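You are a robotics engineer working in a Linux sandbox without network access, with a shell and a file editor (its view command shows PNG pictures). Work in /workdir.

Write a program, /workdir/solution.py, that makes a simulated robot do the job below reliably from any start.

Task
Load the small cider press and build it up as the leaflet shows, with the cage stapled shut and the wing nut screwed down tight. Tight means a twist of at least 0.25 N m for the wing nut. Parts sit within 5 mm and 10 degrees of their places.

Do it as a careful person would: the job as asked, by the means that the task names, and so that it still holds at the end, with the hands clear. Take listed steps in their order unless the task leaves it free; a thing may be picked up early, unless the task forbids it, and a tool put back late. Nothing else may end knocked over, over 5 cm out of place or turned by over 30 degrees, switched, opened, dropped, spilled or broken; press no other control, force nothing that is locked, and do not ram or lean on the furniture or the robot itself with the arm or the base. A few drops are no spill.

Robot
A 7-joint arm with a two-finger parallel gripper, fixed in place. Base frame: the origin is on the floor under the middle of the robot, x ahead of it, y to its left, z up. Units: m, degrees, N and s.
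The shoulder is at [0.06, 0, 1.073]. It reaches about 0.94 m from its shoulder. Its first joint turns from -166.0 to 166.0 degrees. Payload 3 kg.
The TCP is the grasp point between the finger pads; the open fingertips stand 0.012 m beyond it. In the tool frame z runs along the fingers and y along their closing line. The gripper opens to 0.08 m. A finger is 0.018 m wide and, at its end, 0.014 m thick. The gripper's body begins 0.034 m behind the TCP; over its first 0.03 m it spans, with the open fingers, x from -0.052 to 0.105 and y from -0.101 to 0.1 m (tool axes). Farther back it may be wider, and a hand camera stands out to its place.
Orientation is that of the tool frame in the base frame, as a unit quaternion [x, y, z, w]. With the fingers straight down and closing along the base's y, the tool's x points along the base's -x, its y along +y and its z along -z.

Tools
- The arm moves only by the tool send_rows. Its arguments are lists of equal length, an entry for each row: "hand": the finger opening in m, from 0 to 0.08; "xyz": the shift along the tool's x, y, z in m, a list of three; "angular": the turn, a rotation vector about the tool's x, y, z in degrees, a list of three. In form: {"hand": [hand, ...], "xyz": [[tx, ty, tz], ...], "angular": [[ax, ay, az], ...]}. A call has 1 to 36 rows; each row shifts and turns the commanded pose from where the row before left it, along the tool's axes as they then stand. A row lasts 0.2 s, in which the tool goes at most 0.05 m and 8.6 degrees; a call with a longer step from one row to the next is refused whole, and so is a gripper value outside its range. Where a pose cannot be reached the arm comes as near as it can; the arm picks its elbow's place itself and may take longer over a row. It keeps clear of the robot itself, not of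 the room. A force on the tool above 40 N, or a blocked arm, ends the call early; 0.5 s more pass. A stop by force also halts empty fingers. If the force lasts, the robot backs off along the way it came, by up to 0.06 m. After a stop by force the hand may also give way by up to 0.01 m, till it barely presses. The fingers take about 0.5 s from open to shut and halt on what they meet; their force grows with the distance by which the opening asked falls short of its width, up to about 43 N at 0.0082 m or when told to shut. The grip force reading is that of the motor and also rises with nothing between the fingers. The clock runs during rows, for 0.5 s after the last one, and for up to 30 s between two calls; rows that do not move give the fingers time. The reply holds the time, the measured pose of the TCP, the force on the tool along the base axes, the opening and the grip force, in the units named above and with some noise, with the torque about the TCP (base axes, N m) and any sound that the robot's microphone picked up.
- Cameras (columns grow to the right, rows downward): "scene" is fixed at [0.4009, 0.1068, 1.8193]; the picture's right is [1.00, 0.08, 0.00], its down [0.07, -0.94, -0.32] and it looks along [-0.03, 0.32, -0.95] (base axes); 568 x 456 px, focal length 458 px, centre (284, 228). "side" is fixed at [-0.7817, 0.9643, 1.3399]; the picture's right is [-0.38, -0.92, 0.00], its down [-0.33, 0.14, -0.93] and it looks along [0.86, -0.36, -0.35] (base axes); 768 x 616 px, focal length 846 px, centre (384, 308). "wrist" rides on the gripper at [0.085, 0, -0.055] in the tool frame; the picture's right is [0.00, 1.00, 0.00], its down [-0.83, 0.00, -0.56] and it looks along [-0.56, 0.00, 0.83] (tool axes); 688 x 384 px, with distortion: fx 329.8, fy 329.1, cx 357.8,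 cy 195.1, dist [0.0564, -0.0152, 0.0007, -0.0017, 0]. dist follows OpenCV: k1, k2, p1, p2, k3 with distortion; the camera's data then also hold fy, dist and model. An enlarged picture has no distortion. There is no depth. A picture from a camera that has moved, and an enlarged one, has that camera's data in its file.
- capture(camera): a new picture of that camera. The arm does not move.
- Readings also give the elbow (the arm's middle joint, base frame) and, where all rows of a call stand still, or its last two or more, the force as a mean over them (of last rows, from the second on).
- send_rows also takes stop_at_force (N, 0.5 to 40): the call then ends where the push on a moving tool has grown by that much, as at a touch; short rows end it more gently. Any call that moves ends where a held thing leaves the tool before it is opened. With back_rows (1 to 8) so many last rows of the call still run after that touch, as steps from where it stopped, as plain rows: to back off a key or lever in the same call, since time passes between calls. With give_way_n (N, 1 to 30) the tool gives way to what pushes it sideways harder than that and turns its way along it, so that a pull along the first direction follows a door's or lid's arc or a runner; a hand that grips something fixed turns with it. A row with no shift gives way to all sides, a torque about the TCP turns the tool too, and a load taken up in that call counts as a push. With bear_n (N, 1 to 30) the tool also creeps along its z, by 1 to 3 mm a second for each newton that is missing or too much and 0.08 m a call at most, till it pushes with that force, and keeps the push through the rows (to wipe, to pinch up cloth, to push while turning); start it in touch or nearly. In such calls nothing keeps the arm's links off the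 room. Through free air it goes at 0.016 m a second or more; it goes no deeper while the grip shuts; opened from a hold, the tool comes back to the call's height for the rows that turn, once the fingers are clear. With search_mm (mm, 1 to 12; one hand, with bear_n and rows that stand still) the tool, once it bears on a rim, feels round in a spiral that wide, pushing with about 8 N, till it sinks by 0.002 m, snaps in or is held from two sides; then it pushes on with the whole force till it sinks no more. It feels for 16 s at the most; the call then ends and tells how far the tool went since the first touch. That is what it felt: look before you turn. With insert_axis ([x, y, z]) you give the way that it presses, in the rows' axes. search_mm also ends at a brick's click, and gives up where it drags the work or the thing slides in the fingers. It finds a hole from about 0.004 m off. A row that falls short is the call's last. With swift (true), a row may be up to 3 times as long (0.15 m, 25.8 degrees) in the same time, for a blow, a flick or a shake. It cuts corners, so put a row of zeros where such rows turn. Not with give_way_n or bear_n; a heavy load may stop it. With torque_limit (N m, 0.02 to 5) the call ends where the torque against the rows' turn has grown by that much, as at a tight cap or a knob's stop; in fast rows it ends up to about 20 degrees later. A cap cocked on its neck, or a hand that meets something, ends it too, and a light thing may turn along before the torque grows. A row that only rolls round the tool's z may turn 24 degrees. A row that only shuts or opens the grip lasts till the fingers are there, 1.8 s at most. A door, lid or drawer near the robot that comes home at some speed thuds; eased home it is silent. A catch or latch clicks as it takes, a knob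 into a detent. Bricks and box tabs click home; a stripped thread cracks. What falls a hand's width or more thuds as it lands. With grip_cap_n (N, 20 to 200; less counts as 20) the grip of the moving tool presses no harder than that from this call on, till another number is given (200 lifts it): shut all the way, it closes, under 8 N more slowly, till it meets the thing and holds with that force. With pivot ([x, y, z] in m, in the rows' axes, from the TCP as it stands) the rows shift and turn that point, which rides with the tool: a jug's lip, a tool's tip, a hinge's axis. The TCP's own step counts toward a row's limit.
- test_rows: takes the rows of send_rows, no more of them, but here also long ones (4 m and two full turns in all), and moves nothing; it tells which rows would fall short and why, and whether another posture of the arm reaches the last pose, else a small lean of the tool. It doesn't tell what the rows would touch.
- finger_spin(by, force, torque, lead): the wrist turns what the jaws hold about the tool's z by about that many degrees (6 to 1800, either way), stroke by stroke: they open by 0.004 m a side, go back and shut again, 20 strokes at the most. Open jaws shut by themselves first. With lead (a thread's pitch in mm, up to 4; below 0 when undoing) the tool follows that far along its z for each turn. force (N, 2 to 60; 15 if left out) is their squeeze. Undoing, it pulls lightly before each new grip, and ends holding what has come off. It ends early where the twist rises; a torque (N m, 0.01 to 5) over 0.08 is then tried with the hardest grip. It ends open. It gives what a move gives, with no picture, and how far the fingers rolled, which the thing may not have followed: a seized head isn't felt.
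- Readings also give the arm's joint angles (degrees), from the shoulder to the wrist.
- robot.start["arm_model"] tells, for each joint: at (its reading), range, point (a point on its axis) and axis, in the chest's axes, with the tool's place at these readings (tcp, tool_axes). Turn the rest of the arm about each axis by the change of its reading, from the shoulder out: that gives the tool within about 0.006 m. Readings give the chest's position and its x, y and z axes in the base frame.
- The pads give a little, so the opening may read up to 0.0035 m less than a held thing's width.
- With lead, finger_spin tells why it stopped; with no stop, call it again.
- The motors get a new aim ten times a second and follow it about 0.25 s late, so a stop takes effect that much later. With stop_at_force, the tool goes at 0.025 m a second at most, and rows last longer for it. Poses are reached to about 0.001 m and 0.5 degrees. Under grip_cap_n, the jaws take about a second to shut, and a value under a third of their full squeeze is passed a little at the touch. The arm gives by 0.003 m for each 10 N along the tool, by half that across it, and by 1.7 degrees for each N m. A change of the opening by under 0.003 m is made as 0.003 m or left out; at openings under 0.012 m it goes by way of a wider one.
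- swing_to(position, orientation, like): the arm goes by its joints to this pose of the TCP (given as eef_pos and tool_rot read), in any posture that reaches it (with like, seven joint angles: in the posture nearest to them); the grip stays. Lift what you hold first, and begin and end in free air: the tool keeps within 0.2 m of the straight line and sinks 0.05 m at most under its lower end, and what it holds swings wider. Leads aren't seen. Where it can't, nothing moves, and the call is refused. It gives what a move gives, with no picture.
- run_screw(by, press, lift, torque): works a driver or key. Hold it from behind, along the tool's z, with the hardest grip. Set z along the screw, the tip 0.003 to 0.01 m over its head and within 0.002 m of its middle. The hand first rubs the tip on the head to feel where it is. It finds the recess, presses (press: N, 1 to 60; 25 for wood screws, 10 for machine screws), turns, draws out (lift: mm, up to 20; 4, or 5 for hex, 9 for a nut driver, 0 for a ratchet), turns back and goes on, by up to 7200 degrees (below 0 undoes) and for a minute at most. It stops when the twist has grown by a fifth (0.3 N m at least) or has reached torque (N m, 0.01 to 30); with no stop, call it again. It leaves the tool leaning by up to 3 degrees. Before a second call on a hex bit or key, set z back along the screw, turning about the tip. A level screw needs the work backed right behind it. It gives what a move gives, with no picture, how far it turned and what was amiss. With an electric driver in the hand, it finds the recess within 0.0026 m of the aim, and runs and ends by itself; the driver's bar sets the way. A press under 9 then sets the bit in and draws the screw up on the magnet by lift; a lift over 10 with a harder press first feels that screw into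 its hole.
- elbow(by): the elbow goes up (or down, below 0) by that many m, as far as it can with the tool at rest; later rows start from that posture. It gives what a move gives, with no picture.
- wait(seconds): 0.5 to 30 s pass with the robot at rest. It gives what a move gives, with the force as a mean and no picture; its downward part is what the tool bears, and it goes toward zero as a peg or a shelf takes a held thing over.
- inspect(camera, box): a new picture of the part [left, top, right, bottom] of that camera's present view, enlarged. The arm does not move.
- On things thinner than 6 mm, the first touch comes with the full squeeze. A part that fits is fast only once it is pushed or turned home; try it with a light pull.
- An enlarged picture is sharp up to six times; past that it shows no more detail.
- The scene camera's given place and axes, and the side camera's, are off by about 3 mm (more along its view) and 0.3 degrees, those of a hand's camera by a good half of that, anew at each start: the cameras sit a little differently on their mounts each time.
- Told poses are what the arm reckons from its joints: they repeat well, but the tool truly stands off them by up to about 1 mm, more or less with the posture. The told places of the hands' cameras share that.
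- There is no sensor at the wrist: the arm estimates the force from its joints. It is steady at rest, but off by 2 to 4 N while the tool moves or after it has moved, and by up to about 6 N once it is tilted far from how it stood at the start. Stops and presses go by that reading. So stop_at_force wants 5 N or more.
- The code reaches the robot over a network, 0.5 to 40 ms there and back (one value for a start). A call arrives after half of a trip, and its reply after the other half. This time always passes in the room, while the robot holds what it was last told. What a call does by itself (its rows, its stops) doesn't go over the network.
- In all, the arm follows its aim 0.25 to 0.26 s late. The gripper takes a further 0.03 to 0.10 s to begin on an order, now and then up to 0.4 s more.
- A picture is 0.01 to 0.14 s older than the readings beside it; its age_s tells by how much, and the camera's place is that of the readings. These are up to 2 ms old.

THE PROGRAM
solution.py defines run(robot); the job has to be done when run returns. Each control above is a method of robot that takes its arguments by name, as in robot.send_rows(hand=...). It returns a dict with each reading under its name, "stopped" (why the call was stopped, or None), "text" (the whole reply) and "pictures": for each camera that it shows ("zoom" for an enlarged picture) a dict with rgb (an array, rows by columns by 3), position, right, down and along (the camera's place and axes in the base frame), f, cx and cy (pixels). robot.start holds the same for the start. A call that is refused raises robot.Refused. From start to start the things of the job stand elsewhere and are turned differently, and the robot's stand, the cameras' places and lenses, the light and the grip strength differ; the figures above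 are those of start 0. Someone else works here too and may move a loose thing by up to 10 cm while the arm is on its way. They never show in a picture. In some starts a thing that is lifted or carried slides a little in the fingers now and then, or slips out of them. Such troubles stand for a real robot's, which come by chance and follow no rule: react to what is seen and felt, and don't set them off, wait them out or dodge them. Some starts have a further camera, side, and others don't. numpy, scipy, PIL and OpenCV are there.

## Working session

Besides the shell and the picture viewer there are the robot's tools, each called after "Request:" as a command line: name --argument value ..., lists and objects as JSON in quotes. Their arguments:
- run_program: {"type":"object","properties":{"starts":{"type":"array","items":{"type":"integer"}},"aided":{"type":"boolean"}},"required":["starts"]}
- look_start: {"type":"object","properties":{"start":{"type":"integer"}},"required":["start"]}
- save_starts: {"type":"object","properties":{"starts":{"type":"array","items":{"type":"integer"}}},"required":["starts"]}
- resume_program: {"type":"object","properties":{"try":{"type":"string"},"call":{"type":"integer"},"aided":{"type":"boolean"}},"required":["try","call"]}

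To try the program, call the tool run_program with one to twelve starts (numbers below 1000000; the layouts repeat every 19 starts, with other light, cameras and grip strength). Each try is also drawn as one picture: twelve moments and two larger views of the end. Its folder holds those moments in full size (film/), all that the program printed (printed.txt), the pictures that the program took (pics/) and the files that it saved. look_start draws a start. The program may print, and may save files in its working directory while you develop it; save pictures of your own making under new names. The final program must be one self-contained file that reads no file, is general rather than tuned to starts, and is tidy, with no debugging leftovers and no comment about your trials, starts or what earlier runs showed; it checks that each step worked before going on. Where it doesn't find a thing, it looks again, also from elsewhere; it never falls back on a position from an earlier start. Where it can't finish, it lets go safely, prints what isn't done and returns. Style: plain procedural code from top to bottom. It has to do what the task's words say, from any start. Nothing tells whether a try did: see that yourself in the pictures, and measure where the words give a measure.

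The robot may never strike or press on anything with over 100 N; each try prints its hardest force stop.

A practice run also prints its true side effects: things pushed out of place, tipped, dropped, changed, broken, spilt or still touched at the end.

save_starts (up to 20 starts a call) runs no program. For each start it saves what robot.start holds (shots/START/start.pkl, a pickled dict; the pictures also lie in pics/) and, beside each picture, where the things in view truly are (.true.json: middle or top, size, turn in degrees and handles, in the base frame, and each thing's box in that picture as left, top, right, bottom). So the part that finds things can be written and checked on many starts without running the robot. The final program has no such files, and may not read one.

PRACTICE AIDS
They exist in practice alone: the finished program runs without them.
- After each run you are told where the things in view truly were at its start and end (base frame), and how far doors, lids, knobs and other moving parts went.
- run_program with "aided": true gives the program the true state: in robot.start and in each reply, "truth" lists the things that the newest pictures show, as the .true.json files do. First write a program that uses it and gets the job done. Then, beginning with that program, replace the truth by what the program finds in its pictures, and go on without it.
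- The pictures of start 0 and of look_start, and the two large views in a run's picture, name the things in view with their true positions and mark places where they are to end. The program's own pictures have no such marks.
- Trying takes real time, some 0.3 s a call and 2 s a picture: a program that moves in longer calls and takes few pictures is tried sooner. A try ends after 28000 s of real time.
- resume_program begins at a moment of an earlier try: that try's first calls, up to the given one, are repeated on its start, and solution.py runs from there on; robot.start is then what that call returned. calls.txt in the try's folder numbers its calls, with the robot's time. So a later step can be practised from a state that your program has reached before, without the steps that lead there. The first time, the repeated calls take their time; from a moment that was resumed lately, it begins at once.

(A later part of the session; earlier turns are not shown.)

```bash
cd /workdir && cat dev/t60.py && export OMP_NUM_THREADS=1 OPENBLAS_NUM_THREADS=1 && python3 dev/t60.py 077_start15:66 077_start15:67 077_start15:71 077_start15:76 && sed -n '/^\[338 /,/^\[384 /p' runs/077_start15/log.txt | cut -c1-200
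```

```text
exec(open('/workdir/dev/load.py').read())
def vl(r,i):
    d=pickle.load(open(f'/workdir/runs/{r}/v{i:03d}.pkl','rb'));d['rgb']=cv2.imdecode(d['png'],1)
    d['log']=cv2.GaussianBlur(np.log(d['rgb'].astype(np.float32)+15),(0,0),0.7);d['hand']=fingers(d['tool'],d['width']) if 'tool' in d else []
    return d
if __name__=='__main__':
    save('a.png',[vdraw(vl(a.split(':')[0],int(a.split(':')[1]))) for a in sys.argv[1:]],3,.9)
[338 624s] hold v70 True [ 0.  -0.8  0. ] [-0.1 -0.3  0.5] 0.87 w 0.0135
[339 632s]   . 21 rows err [-0.   0.9 -1. ] 0.1 z 179.1 F [ 0.3 -0.3 -1.3] M [ 0.18 -0.06  0.26] w 0.0135 q [ 38   5  18 137 -26  45 -59]
[340 633s] hold v71 True [0.2 0.1 0.2] [ 0.1 -0.2 -0. ] 0.89 w 0.0135
[340 633s] press v71 ['[ 0.2  0.2 -0. ] [-0.  0. -0.]', '[-0.3 -0.1 -0. ] [ 0.  -0.   0.1]', '[ 0.4 -0.  -0. ] [-0.   0.   0.2]']
[341 636s]   . 4 rows err [-0.4  0.5 -0.2] 0.3 z 172.0 F [-1.1  0.2  0.8] M [ 0.07 -0.08  0.13] w 0.0135 q [ 38   6  18 136 -28  45 -57]
[342 637s]   . 2 rows err [-0.4  0.6 -0.3] 0.3 z 171.9 F [-1.1  0.   0.7] M [ 0.09 -0.08  0.13] w 0.0135 q [ 38   6  18 136 -28  45 -57]
[343 638s]   . 2 rows err [ 0.3 -0.2 -0.3] 0.3 z 171.9 F [-0.8  0.3 -0.1] M [-0.02 -0.05  0.1 ] w 0.0135 q [ 38   6  18 136 -27  44 -58]
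[344 644s]   ! send_rows {'stop_at_force': 8} ['stopped in row 14: the force on the tool changed by as much as was asked']
[344 644s]   . 15 rows err [0.9 0.8 9.7] 1.0 z 144.9 F [ 0.6 -0.6  1. ] M [ 0.12  0.03 -0.13] w 0.0135 q [ 38  10  18 137 -30  41 -56]
[345 650s]   . 8 rows err [-0.6 -1.4 -0.6] 1.0 z 179.6 F [-0.9 -0.1 -2.3] M [ 0.17 -0.17 -0.12] w 0.0135 q [ 38   5  19 137 -27  46 -58]
[346 651s]   . 1 rows err [-0.6 -1.4 -0.8] 1.0 z 179.4 F [-0.81 -0.18 -2.4 ] M [ 0.18 -0.17 -0.12] w 0.0135 q [ 38   5  19 137 -27  46 -58]
[347 652s] hold v72 True [-0.  0. -0.] [ 0. -0.  0.] 0.87 w 0.0135
[347 652s] press v72 ['[-0.  -0.2 -0. ] [-0.  0. -0.]', '[-0.1  0.5 -0. ] [ 0.  -0.   0.1]', '[-0.  -0.3 -0. ] [-0.  0. -0.]']
[348 654s]   . 4 rows err [-0.6 -1.5 -0.1] 1.0 z 172.1 F [-1.2 -1.5 -1.2] M [ 0.19 -0.18  0.05] w 0.0135 q [ 38   6  18 136 -28  46 -57]
[349 655s]   . 2 rows err [-0.3  0.1 -0.4] 0.3 z 171.8 F [-0.7 -0.8 -0.7] M [ 0.12 -0.09  0.09] w 0.0135 q [ 38   6  18 136 -28  45 -57]
[350 661s]   ! send_rows {'stop_at_force': 8} ['stopped in row 14: the force on the tool changed by as much as was asked']
[350 661s]   . 15 rows err [ 0.4  0.3 10. ] 0.5 z 145.2 F [-0.9 -1.4  1.2] M [0.24 0.03 0.24] w 0.0135 q [ 38  10  18 137 -31  41 -55]
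[351 666s]   . 8 rows err [-0.2 -1.   0.3] 0.4 z 180.5 F [-0.1 -1.2 -1.8] M [ 0.18 -0.1   0.05] w 0.0135 q [ 38   5  19 137 -26  46 -58]
[352 668s]   . 1 rows err [-0.2 -1.   0.1] 0.5 z 180.3 F [-0.12 -1.34 -1.88] M [ 0.2  -0.1   0.04] w 0.0135 q [ 38   5  19 137 -26  46 -58]
[353 668s] hold v73 True [ 0. -0.  0.] [ 0.  -0.   0.1] 0.88 w 0.0135
[353 669s] press v73 ['[-0.1  0.2 -0. ] [-0.  0. -0.]', '[-0.1  0.1 -0. ] [ 0.  -0.   0.1]', '[-0.1  0.3 -0. ] [-0.   0.   0.1]']
[354 670s]   . 4 rows err [ 0.  -1.1 -0.4] 0.4 z 171.8 F [-0.2 -1.1 -1.4] M [ 0.12 -0.17  0.17] w 0.0135 q [ 38   6  19 137 -28  45 -58]
[355 671s]   . 2 rows err [-0.8 -0.4  0.5] 0.5 z 172.7 F [-0.3 -1.1 -2. ] M [ 0.14 -0.21  0.1 ] w 0.0135 q [ 38   6  19 137 -28  45 -58]
[356 673s]   . 2 rows err [0.1 0.2 0.4] 0.4 z 172.6 F [-0.8 -1.  -1.7] M [ 0.16 -0.24  0.14] w 0.0135 q [ 38   6  19 137 -28  45 -58]
[357 679s]   ! send_rows {'stop_at_force': 8} ['stopped in row 14: the force on the tool changed by as much as was asked']
[357 679s]   . 15 rows err [0.5 1.  9.9] 0.9 z 145.1 F [-0.9 -0.4 -1.1] M [ 0.26 -0.08  0.13] w 0.0135 q [ 37  10  18 137 -31  41 -55]
[358 684s]   . 8 rows err [-0.2 -0.7  0.5] 0.5 z 180.7 F [-0.3 -0.6 -2.8] M [ 0.21 -0.09 -0.05] w 0.0135 q [ 37   5  19 137 -27  46 -58]
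[359 685s]   . 1 rows err [-0.2 -0.6  0.2] 0.5 z 180.4 F [-0.28 -0.56 -2.8 ] M [ 0.22 -0.08 -0.06] w 0.0135 q [ 37   5  19 137 -27  46 -58]
[360 686s] hold v74 True [ 0. -0.  0.] [ 0.1 -0.   0.1] 0.87 w 0.0135
[360 686s] press v74 ['[ 0. -0. -0.] [0. 0. 0.]', '[-0.2  0.  -0. ] [-0.  -0.   0.1]', '[ 0.  -0.1 -0. ] [ 0.   0.  -0.1]']
[361 688s]   . 4 rows err [-0.2 -0.7  0.5] 0.4 z 172.7 F [-1.1 -0.6 -0.5] M [ 0.16 -0.05  0.08] w 0.0135 q [ 37   7  19 136 -28  45 -58]
[362 690s]   . 2 rows err [ 0.6 -0.1  0.1] 0.5 z 172.3 F [-1.4 -1.3 -1. ] M [ 0.19 -0.13  0.06] w 0.0135 q [ 37   7  19 136 -28  45 -58]
[363 691s]   . 2 rows err [-0.5 -0.2 -0.2] 0.2 z 172.0 F [-1.  -0.8 -1.4] M [ 0.15 -0.06  0.05] w 0.0135 q [ 37   7  19 136 -28  45 -58]
[364 697s]   ! send_rows {'stop_at_force': 8} ['stopped in row 14: the force on the tool changed by as much as was asked']
[364 697s]   . 15 rows err [0.  0.8 9.8] 0.9 z 145.0 F [ 0.8  0.2 -0.4] M [0.17 0.13 0.03] w 0.0135 q [ 37  10  19 136 -30  42 -56]
[365 701s]   . 8 rows err [-0.7 -1.2 -0.3] 1.0 z 179.9 F [ 0.   0.3 -2.8] M [-0.01 -0.04 -0.09] w 0.0135 q [ 37   5  20 137 -27  46 -58]
[366 703s]   . 1 rows err [-0.8 -1.  -0.4] 1.0 z 179.8 F [ 0.04  0.29 -2.74] M [ 0.   -0.03 -0.08] w 0.0135 q [ 37   5  20 137 -27  46 -58]
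[367 703s] hold v75 True [ 0. -0.  0.] [ 0.  -0.1  0. ] 0.87 w 0.0135
[367 704s] press v75 ['[ 0.  0. -0.] [-0.  0. -0.]', '[-0.   0.1 -0. ] [ 0. -0.  0.]', '[ 0.  -0.1 -0. ] [-0.   0.  -0.1]']
[368 705s]   . 4 rows err [-0.4 -0.6  0.3] 1.0 z 172.5 F [ 0.3 -1.2 -1.5] M [ 0.19 -0.02  0.19] w 0.0135 q [ 37   6  20 136 -28  46 -56]
[369 706s]   . 2 rows err [-0.3 -0.6 -0. ] 0.4 z 172.2 F [-0.1 -0.3 -0.9] M [ 0.14 -0.06  0.15] w 0.0135 q [ 37   6  20 136 -28  45 -57]
[370 707s]   . 2 rows err [ 0.3  0.2 -0.4] 0.4 z 171.8 F [ 0.7 -0.6 -1.4] M [0.14 0.07 0.15] w 0.0135 q [ 37   7  20 136 -27  46 -58]
[371 712s]   ! send_rows {'stop_at_force': 8} ['stopped in row 14: the force on the tool changed by as much as was asked']
[371 712s]   . 15 rows err [0.1 0.4 9.4] 0.6 z 144.6 F [ 0.   0.4 -1.2] M [ 0.04 -0.11  0.03] w 0.0135 q [ 37  10  19 136 -31  42 -55]
[372 717s]   . 8 rows err [ 0.7 -0.2 -0. ] 0.6 z 180.2 F [ 0.  -0.6 -0.5] M [ 0.12  0.07 -0.09] w 0.0135 q [ 37   5  20 137 -27  46 -58]
[373 718s]   . 1 rows err [ 0.5 -0.  -0.1] 0.6 z 180.1 F [ 0.03 -0.79 -0.55] M [ 0.13  0.07 -0.09] w 0.0135 q [ 37   5  20 137 -27  46 -58]
[374 719s] hold v76 True [-0.  0. -0.] [-0.1  0.  -0.1] 0.87 w 0.0135
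[374 719s] press v76 ['[-0.2 -0.  -0. ] [-0.  0. -0.]', '[ 0.2  0.1 -0. ] [ 0.  -0.   0.1]', '[-0. -0. -0.] [-0.   0.   0.1]']
[375 721s]   . 4 rows err [-0.  -0.6  0.5] 0.6 z 172.7 F [-0.1 -1.  -0.9] M [ 0.21 -0.08  0.09] w 0.0135 q [ 36   6  20 136 -28  46 -58]
[376 722s]   . 2 rows err [0.3 0.2 0.3] 0.1 z 172.5 F [-0.7 -0.5 -0.9] M [ 0.18 -0.12  0.12] w 0.0135 q [ 36   6  20 136 -28  45 -58]
[377 729s]   ! send_rows {'stop_at_force': 8} ['heard: thud', 'stopped in row 14: the force on the tool changed by as much as was asked']
[377 729s]   . 15 rows err [ 1.   0.5 10.9] 0.4 z 146.1 F [ 0.1 -0.3  0.1] M [0.08 0.   0.14] w 0.0135 q [ 37  10  19 136 -32  42 -54]
[378 733s]   . 7 rows err [-0.2 -1.2  0.6] 0.2 z 180.8 F [-0.9 -1.1 -2.1] M [ 0.18 -0.1   0.06] w 0.0135 q [ 36   5  20 137 -26  46 -59]
[378 733s] lower False calls 40
[378 736s] == bench [0.27 0.58]
[379 745s]   . 19 rows err [-0.4 -0.6  1.5] 0.5 z 55.7 F [ 0.   0.1 -1.4] M [ 0.14 -0.08  0.02] w 0.0135 q [ 56  40  22 105 -37  53 -34]
[381 748s]   . elbow [ 56  40  22 105 -37  53 -34] [ 78  38  -1 107 -19  47 -44] [-0.6  0.4  0.3] [0.1 0.  0. ]
[382 749s] hold v77 True [-2.   0.1 -0.7] [-0.2 16.3  0. ] 0.88 w 0.0135
[383 752s]   . 4 rows err [-0.3  0.   0.3] 0.2 z 53.8 F [-0.3 -0.9  0. ] M [ 0.24  0.12 -0.02] w 0.0135 q [ 66  34   7 114  -9  32 -56]
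[384 752s] hold v78 True [-0.   0.1 -0. ] [ 0.1  0.1 -0.1] 0.88 w 0.0135
```

View /workdir/a.png

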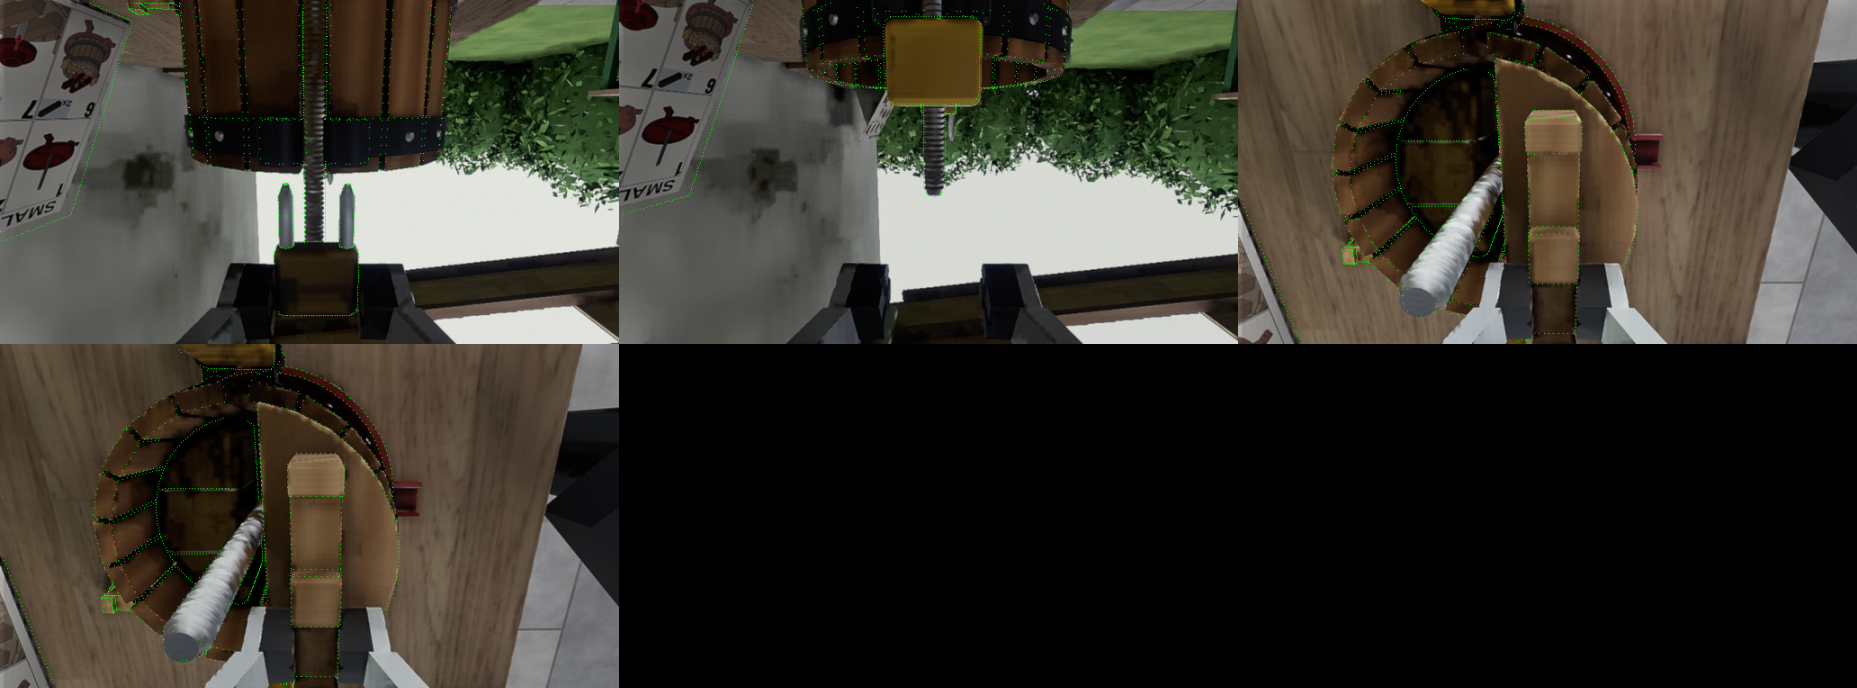

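```bash
cd /workdir && export OMP_NUM_THREADS=1 OPENBLAS_NUM_THREADS=1 && python3 dev/t60.py 077_start15:45 077_start15:47 077_start15:48 077_start15:50 077_start15:51 077_start15:52 077_start15:53 077_start15:72 077_start15:93
```

```text
(no output)
```

View /workdir/a.png

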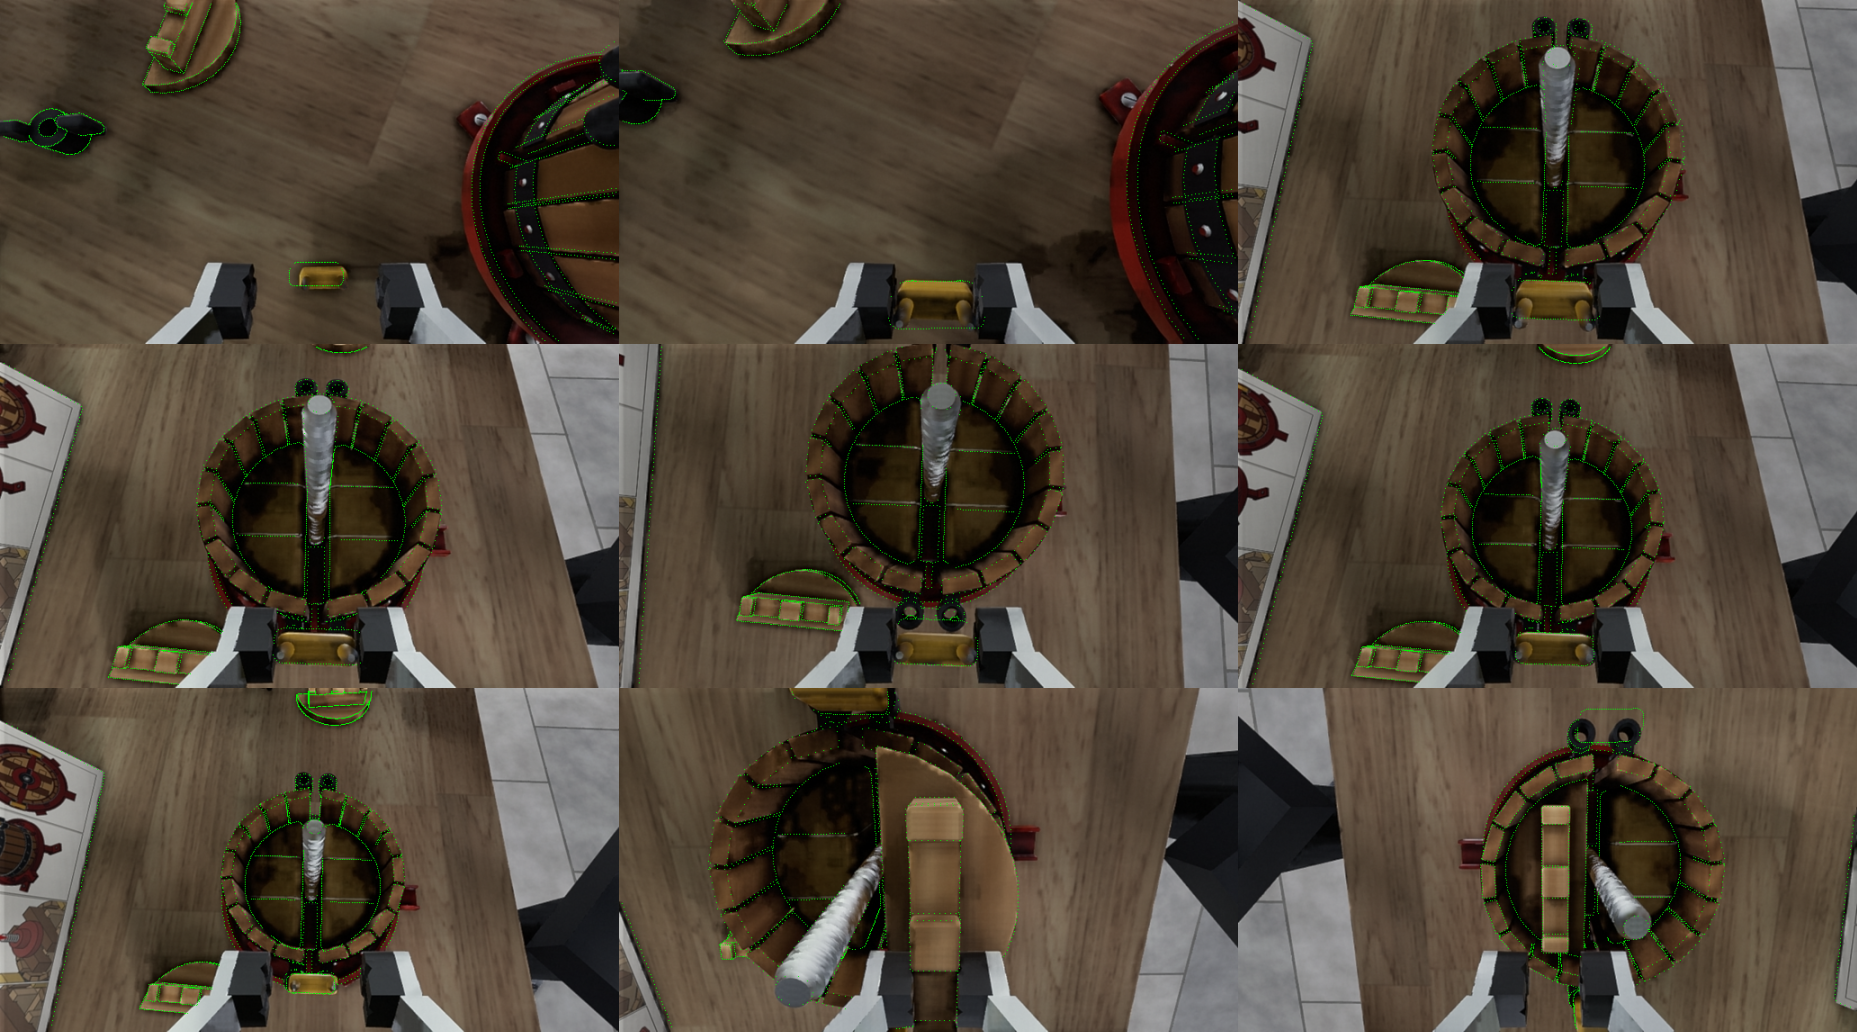

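```bash
cd /workdir && cat src/e_find.py && grep -n "DOWNS\|UPRIGHT\|ASLANT" src/*.py | cut -c1-200
```

```text
# ---------------------------------------------------------------- finding things

# Log red/green, log green/blue and log green of each thing against the bench's wood: the mean and the spread.
COLOURS = {
    'press': ((0.75, -0.1, -0.8), (0.25, 0.12, 0.5)), 'plate': ((0.73, -0.12, -0.75), (0.22, 0.1, 0.4)),
    'leaflet': ((-0.19, -0.22, 0.5), (0.07, 0.08, 0.5)), 'nut': ((-0.2, -0.25, -1.1), (0.11, 0.13, 0.5)),
    'bundle': ((-0.02, 0.25, 0.42), (0.06, 0.07, 0.35)), 'cage': ((0.12, 0.13, -0.2), (0.08, 0.13, 0.5)),
    'block': ((0.21, 0.07, -0.46), (0.08, 0.11, 0.45)), 'board': ((0.065, 0.14, 0.1), (0.06, 0.06, 0.45)),
    'holder': ((0.02, 0.12, 0.37), (0.055, 0.06, 0.3)), 'staple': ((0.05, 0.63, 0.15), (0.11, 0.2, 0.6)),
    'bench': ((0, 0.02, 0), (0.08, 0.08, 0.6)), 'iron': ((-0.2, -0.25, -1.15), (0.15, 0.18, 0.6)),
}
# How a part that has fallen over may lie: the direction of its frame that then points down.
DOWNS = dict(bundle=[(0, -1, 0), (0, 1, 0)], cage=[(0, 1, 0), (0, -1, 0)], staple=[(1, 0, 0), (0, 1, 0)],
             board=[(0, 0, 1), (0, 0.73, 0.68), (0, -0.92, 0.4)], block=[(1, 0, 0), (0, 1, 0)], plate=[(0, 0, 1), (1, 0, 0)],
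             nut=[(0.3, 1, 0), (0, 1, 0), (-0.3, 1, 0), (0, 0.67, 0.74), (0, 0, 1)])
ASLANT = [UPRIGHT] + [(x, y, -1) for x, y in circle(0.25, corners=6)]  # how one may stand that has landed on other things
FARTHEST = 1.02  # nothing farther from the robot's middle could be reached
SYMMETRY = dict(plate=10, nut=180, block=180, holder=180, staple=180)


def likeness(view, kind):
    """From 0 to 1, how much each pixel has the colour of a kind of thing."""
    if 'tones' not in view:
        tones = view['log'] @ np.float32([[1, 0, 0], [-1, 1, 1], [0, -1, 0]])
        some = tones[::4, ::4].reshape(-1, 3)
        wood = some[(some[:, 0] > 0) & (some[:, 0] < 0.4) & (some[:, 1] > 0.12) & (some[:, 1] < 0.45)]
        view['tones'] = tones - np.median(wood if len(wood) > 50 else some, axis=0)
    mean, spread = np.float32(COLOURS[kind])
    return np.exp(-0.5 * (((view['tones'] - mean) / spread) ** 2).sum(2))


def bench_mask(view):
    """The hull of the largest wooden face in a picture."""
    wood = cv2.morphologyEx((likeness(view, 'bench') > 0.3).astype(np.uint8), cv2.MORPH_OPEN, np.ones((7, 7)))
    outlines = cv2.findContours(wood, cv2.RETR_EXTERNAL, cv2.CHAIN_APPROX_SIMPLE)[0]
    if view['camera'] == 'wrist' or not outlines:
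        return np.ones_like(wood)
    return cv2.dilate(cv2.fillConvexPoly(wood * 0, cv2.convexHull(max(outlines, key=cv2.contourArea)), 1), np.ones((15, 15)))


def silhouette(view, bodies):
    """The pixels that some bodies cover, as far as they lie ahead of the camera."""
    mask = np.zeros(view['rgb'].shape[:2], np.uint8)
    for points in (apply(pose, solid) for shape, pose in bodies for solid in shape['solids']):
        depths = (points - view['pose'][:3, 3]) @ view['pose'][:3, 2] - 0.02
        ahead, behind = np.flatnonzero(depths > 0)[:, None], depths <= 0
        cuts = points[ahead] + (points[behind] - points[ahead]) * (depths[ahead] / (depths[ahead] - depths[behind]))[..., None]
        if len(ahead):
            pixels = project(view, np.vstack([points[~behind], *cuts]))
            cv2.fillConvexPoly(mask, cv2.convexHull(np.clip(pixels, -30000, 30000).astype(np.int32)), 1)
    return mask > 0


def unexplained(view, others, on_top=False):
    """The pixels at which a missing thing may show: beside the known ones or, if it may lie on top of them, beside their edges."""
    known = silhouette(view, view['hand'] if on_top else [*others, *view['hand']]).astype(np.uint8)
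    for i, (shape, pose) in enumerate(others if on_top else []):
        for pixel in seen_edges(view, shape, pose, [*others[:i], *others[i + 1:]], most=5000)[1]:
            cv2.circle(known, pixel.astype(int), 2, 1, -1)
    return 1 - known.astype(np.float32)


def sample(image, pixels):
    return cv2.remap(image, (pixels - 0.5).astype(np.float32), None, cv2.INTER_LINEAR)


def edge_field(view):
    """The direction of the edges as a doubled angle, near 1 in length where they are strong."""
    if 'field' not in view:
        slope = (cv2.Sobel(view['log'], -1, 1, 0) + 1j * cv2.Sobel(view['log'], -1, 0, 1)) / 8
        field = (slope ** 2).sum(2) / ((np.abs(slope) ** 2).sum(2) + 0.045 ** 2)
        blur = 1.3 * max(1, pixels_per_mm(view, on_level(view, view['centre'], BENCH + 0.03)[0]))
        view['field'] = cv2.GaussianBlur(np.dstack([field.real, field.imag]).astype(np.float32), (0, 0), blur)
    return view['field']


def grid(reach, step):
    line = np.arange(-reach, reach + step / 2, step)
    return np.stack([*np.meshgrid(line, line), np.zeros((len(line), len(line)))], axis=2)


def shifts_within(reach, step):
    return grid(reach, step).reshape(-1, 3)


def colour_spots(view, kind, centre, reach, free, count, height):
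    """The places at a height above the bench, about a centre, at which the free pixels have most of a thing's colour."""
    shape, step = SHAPES[kind], 4 * MM
    points = grid(reach, step) + [*centre[:2], BENCH + height]
    free, pixels = bench_mask(view) * free, project(view, points)
    colour, edges = (cv2.GaussianBlur(sample(image * free, pixels), (0, 0), 0.25 * shape['radius'] / step)
                     for image in (likeness(view, kind), np.linalg.norm(edge_field(view), axis=2) ** 2))
    amount = colour * np.sqrt(edges) * (np.linalg.norm(points[..., :2], axis=2) < FARTHEST)
    spots = []
    while len(spots) < count and amount.max() > 0.01:
        spots.append(points.reshape(-1, 3)[amount.argmax()])
        amount[np.linalg.norm(points - spots[-1], axis=2) < 0.7 * shape['radius']] = 0
    return spots


def match_edges(view, shape, poses, shifts, free=None, count=1):
    """Of all the poses with all the shifts, the few that lay most of a shape's edges on the picture's, at its free pixels."""
    found, edges = [], edge_field(view) * (unexplained(view, []) if free is None else free)[..., None]
    for pose in poses:
        points, _, normals, outline = seen_edges(view, shape, pose, most=220)
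        if len(points) > 10:
            pixels = project(view, shifts[:, None] + points)
            doubled = np.c_[normals[:, 0] ** 2 - normals[:, 1] ** 2, 2 * normals.prod(1)] * (0.5 + outline[:, None])
            marks = np.einsum('spk,pk->s', sample(edges, pixels), doubled) / (0.5 + outline).sum()
            found.append((marks.max(), shift(*shifts[marks.argmax()]) @ pose))
    return [pose for _, pose in sorted(found, key=lambda f: -f[0])[:count]]


def evidence(view, kind, pose, others=()):
    """From 0 to 1, how well a picture bears out a thing at a pose, by its outlines and its colour."""
    shape = SHAPES[kind]
    pixels, eye = np.argwhere(silhouette(view, [(shape, pose)]).T) + 0.5, view['pose'][:3, 3]
    pixels = pixels[::1 + len(pixels) // 400]
    distance = np.linalg.norm(apply(pose, shape['middle']) - eye) - 0.4 * shape['radius']
    points = eye + distance * unit(on_level(view, pixels, BENCH) - eye)
    seen = ~np.any([hidden(points, eye, *other) for other in [*others, *view['hand']]] + [np.zeros(len(points))], axis=0)
    if seen.sum() < max(30, 0.3 * len(seen)):
        return 0.0
    colour = sample(likeness(view, kind), pixels[None, seen]).mean() / (0.3 if kind == 'holder' else 0.4)
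    mark = edge_support(view, shape, pose, others) * min(1, colour)
    if kind == 'cage':
        eyes = apply(pose, np.vstack([level(circle(5.4, x, EYE_Y, 12), EYE_TOP) for x in (-EYE_X, EYE_X)]) * MM)
        mark *= 0.6 + sample(likeness(view, 'iron') * unexplained(view, others), project(view, eyes)[None]).mean()
    return mark


def has_room(view, shape, pose, others):
    """Whether a thing could be at a pose: it doesn't cut into the others, nor is it one of them over again."""
    middles = [(other, apply(inverse(other_pose) @ pose, shape['middle'])) for other, other_pose in others]
    shared = silhouette(view, [other for other in others if other[0] is shape])[silhouette(view, [(shape, pose)])]
    return clearance([(shape, pose)], others, 0) > -0.006 and shared.sum() < 0.55 * len(shared) and all(
        np.linalg.norm(middle - other['middle']) > 0.012 and gap_to_points(other, middle[None], 0.001) > 0 for other, middle in middles)


def search(view, kind, centre, reach, others, downs, height=0):
    """Where a thing of a kind most likely lies about a centre, in one of some attitudes: (evidence, pose).

    It is sought on the bench, or perched on other things at about a height above it.
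    """
    shape, freedom, free = SHAPES[kind], PERCHED if height else None, unexplained(view, others, height > 0)
    shifts = shifts_within(0.45 * shape['radius'] + 0.006, 2.5 * MM)
    best = 0.0, None
    for spot in colour_spots(view, kind, centre, reach, free, 2 if height else 5, height + 0.7 * shape['high'][2]):
        for down in downs:
            upright = down[2] < -0.9
            turns = np.arange(0, SYMMETRY.get(kind, 360) if upright or kind == 'block' else 360, np.clip(0.4 / shape['radius'], 6, 10))
            poses = [shift(*spot[:2], BENCH + height) @ turn(z=angle) @ resting(kind, down) for angle in turns]
            poses = [fit(view, shape, pose, others, freedom) for pose in match_edges(view, shape, poses, shifts, free, 3)]
            if kind == 'cage' and upright and poses:
                poses += [fit(view, shape, poses[0] @ turn(z=angle), others, freedom) for angle in SLAT_ANGLES[[2, 3, 5, 6]]]
            poses = [pose for pose in poses if has_room(view, shape, raised(pose, 0.003 * (height > 0)), others)]
            best = max([best, *[(evidence(view, kind, pose, others) * (1 if upright else 0.95), pose) for pose in poses]], key=lambda f: f[0])
        if best[0] > 0.6:
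            break
    return best


def find_parts(view, kinds, centre, reach, others, least, fallen_too):
    """Find things of these kinds. The surest are taken first, so that they don't distract from the rest."""
    found, missing = [], list(kinds)
    for needed in np.arange(0.5, least - 0.01, -0.1):
        for kind in list(missing):
            downs = [UPRIGHT] + DOWNS.get(kind, []) * fallen_too
            mark, pose = search(view, kind, centre, reach, others + [body(thing) for thing in found], downs)
            if mark > needed:
                found.append(dict(kind=kind, pose=pose, fell=fallen_too, doubtful=fallen_too and mark < 0.75))
                missing.remove(kind)
    return found


def find_press(view, chain, centre, reach):
    """The press by its red tray, with its spout on the robot's side; None if the picture doesn't show it."""
    shape = SHAPES['press']
    for spot in colour_spots(view, 'press', centre, reach, unexplained(view, []), 1, FLOOR * MM):
        poses = [shift(*spot[:2], BENCH) @ turn(z=angle) for angle in bearing(chain, spot)[0] - 90 + np.arange(-88, 89, 4)]
        pose = match_edges(view, shape, poses, shifts_within(0.02, 2.5 * MM))[0]
        pose = fit(view, shape, pose)
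        if evidence(view, 'press', pose) > 0.2:
            return pose
    return None


def find_edge(view, press):
    """How far before the press the bench ends."""
    distances = np.arange(0.12, 0.45, 0.002)
    points = np.array([[[x, -y, 0] for x in np.linspace(-0.4, 0.4, 80)] for y in distances])
    wood = np.median(sample(likeness(view, 'bench'), project(view, apply(press, points))), axis=1)
    return distances[np.cumsum(wood - wood[:20].mean() / 2).argmax()]


def find_leaflet(view, press):
    """The leaflet that stands behind the press: (evidence, pose)."""
    shape, paper = SHAPES['leaflet'], cv2.GaussianBlur(likeness(view, 'leaflet'), (0, 0), 2)
    along, up = np.linspace(-0.2, 0.2, 30), np.linspace(0.05, 0.6, 8)
    inside = np.vstack([level(np.c_[along, 0 * along + 0.006], 0.012), *[np.outer(up, [0, 0.135, 0.27]) + [x, 0, 0] for x in (-0.203, 0.203)]])
    outside = np.vstack([level(np.c_[along, 0 * along - 0.008], 0), *[np.outer(up, [0, 0.135, 0.27]) + [x, 0, 0] for x in (-0.219, 0.219)]])
    shifts = grid(0.3, 5 * MM)[40:100].reshape(-1, 3) @ press[:3, :3].T
    found = []
    for angle in range(-30, 31, 2):
        pose = press @ shift(y=0.2) @ turn(z=angle)
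        marks = sum(sign * sample(paper, project(view, shifts[:, None] + apply(pose, points))).mean(1)
                    for sign, points in ((1, inside), (-1, outside)))
        found.append((marks.max(), shift(*shifts[marks.argmax()]) @ pose))
    mark, pose = max(found, key=lambda f: f[0])
    return mark, fit(view, shape, pose, spreads=(4, 3, 2))
src/b_shapes.py:147:UPRIGHT = (0, 0, -1)
src/e_find.py:15:DOWNS = dict(bundle=[(0, -1, 0), (0, 1, 0)], cage=[(0, 1, 0), (0, -1, 0)], staple=[(1, 0, 0), (0, 1, 0)],
src/e_find.py:18:ASLANT = [UPRIGHT] + [(x, y, -1) for x, y in circle(0.25, corners=6)]  # how one may stand that has landed on other things
src/e_find.py:170:            downs = [UPRIGHT] + DOWNS.get(kind, []) * fallen_too
src/f_plan.py:43:# Each part's centre of mass (mm), and the ways of lying (see DOWNS) from which it is more easily righted than from the others.
src/f_plan.py:94:    standing = resting(kind, UPRIGHT)
src/f_plan.py:121:    aims = unit(np.array([UPRIGHT, *HANDIER.get(kind, [])], float))
src/f_plan.py:147:        return resting(kind, UPRIGHT), resting(kind, UPRIGHT), max(0, 0.018 - beyond) / 0.004
src/f_plan.py:158:    settled = foot @ turn(*unit(np.cross(aim, UPRIGHT)) * np.degrees(np.arccos(min(1, -aim[2])))) @ inverse(foot) @ release
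src/g_look.py:93:    return max((search(view, kind, centre, 0.11, others, ASLANT + DOWNS[kind], height * MM) for height in heights), key=lambda f: f[0])
src/g_look.py:134:        downs = [UPRIGHT, *DOWNS.get(kind, [])] if thing.get('fell') and kind != 'block' else [down_of(thing)]
```

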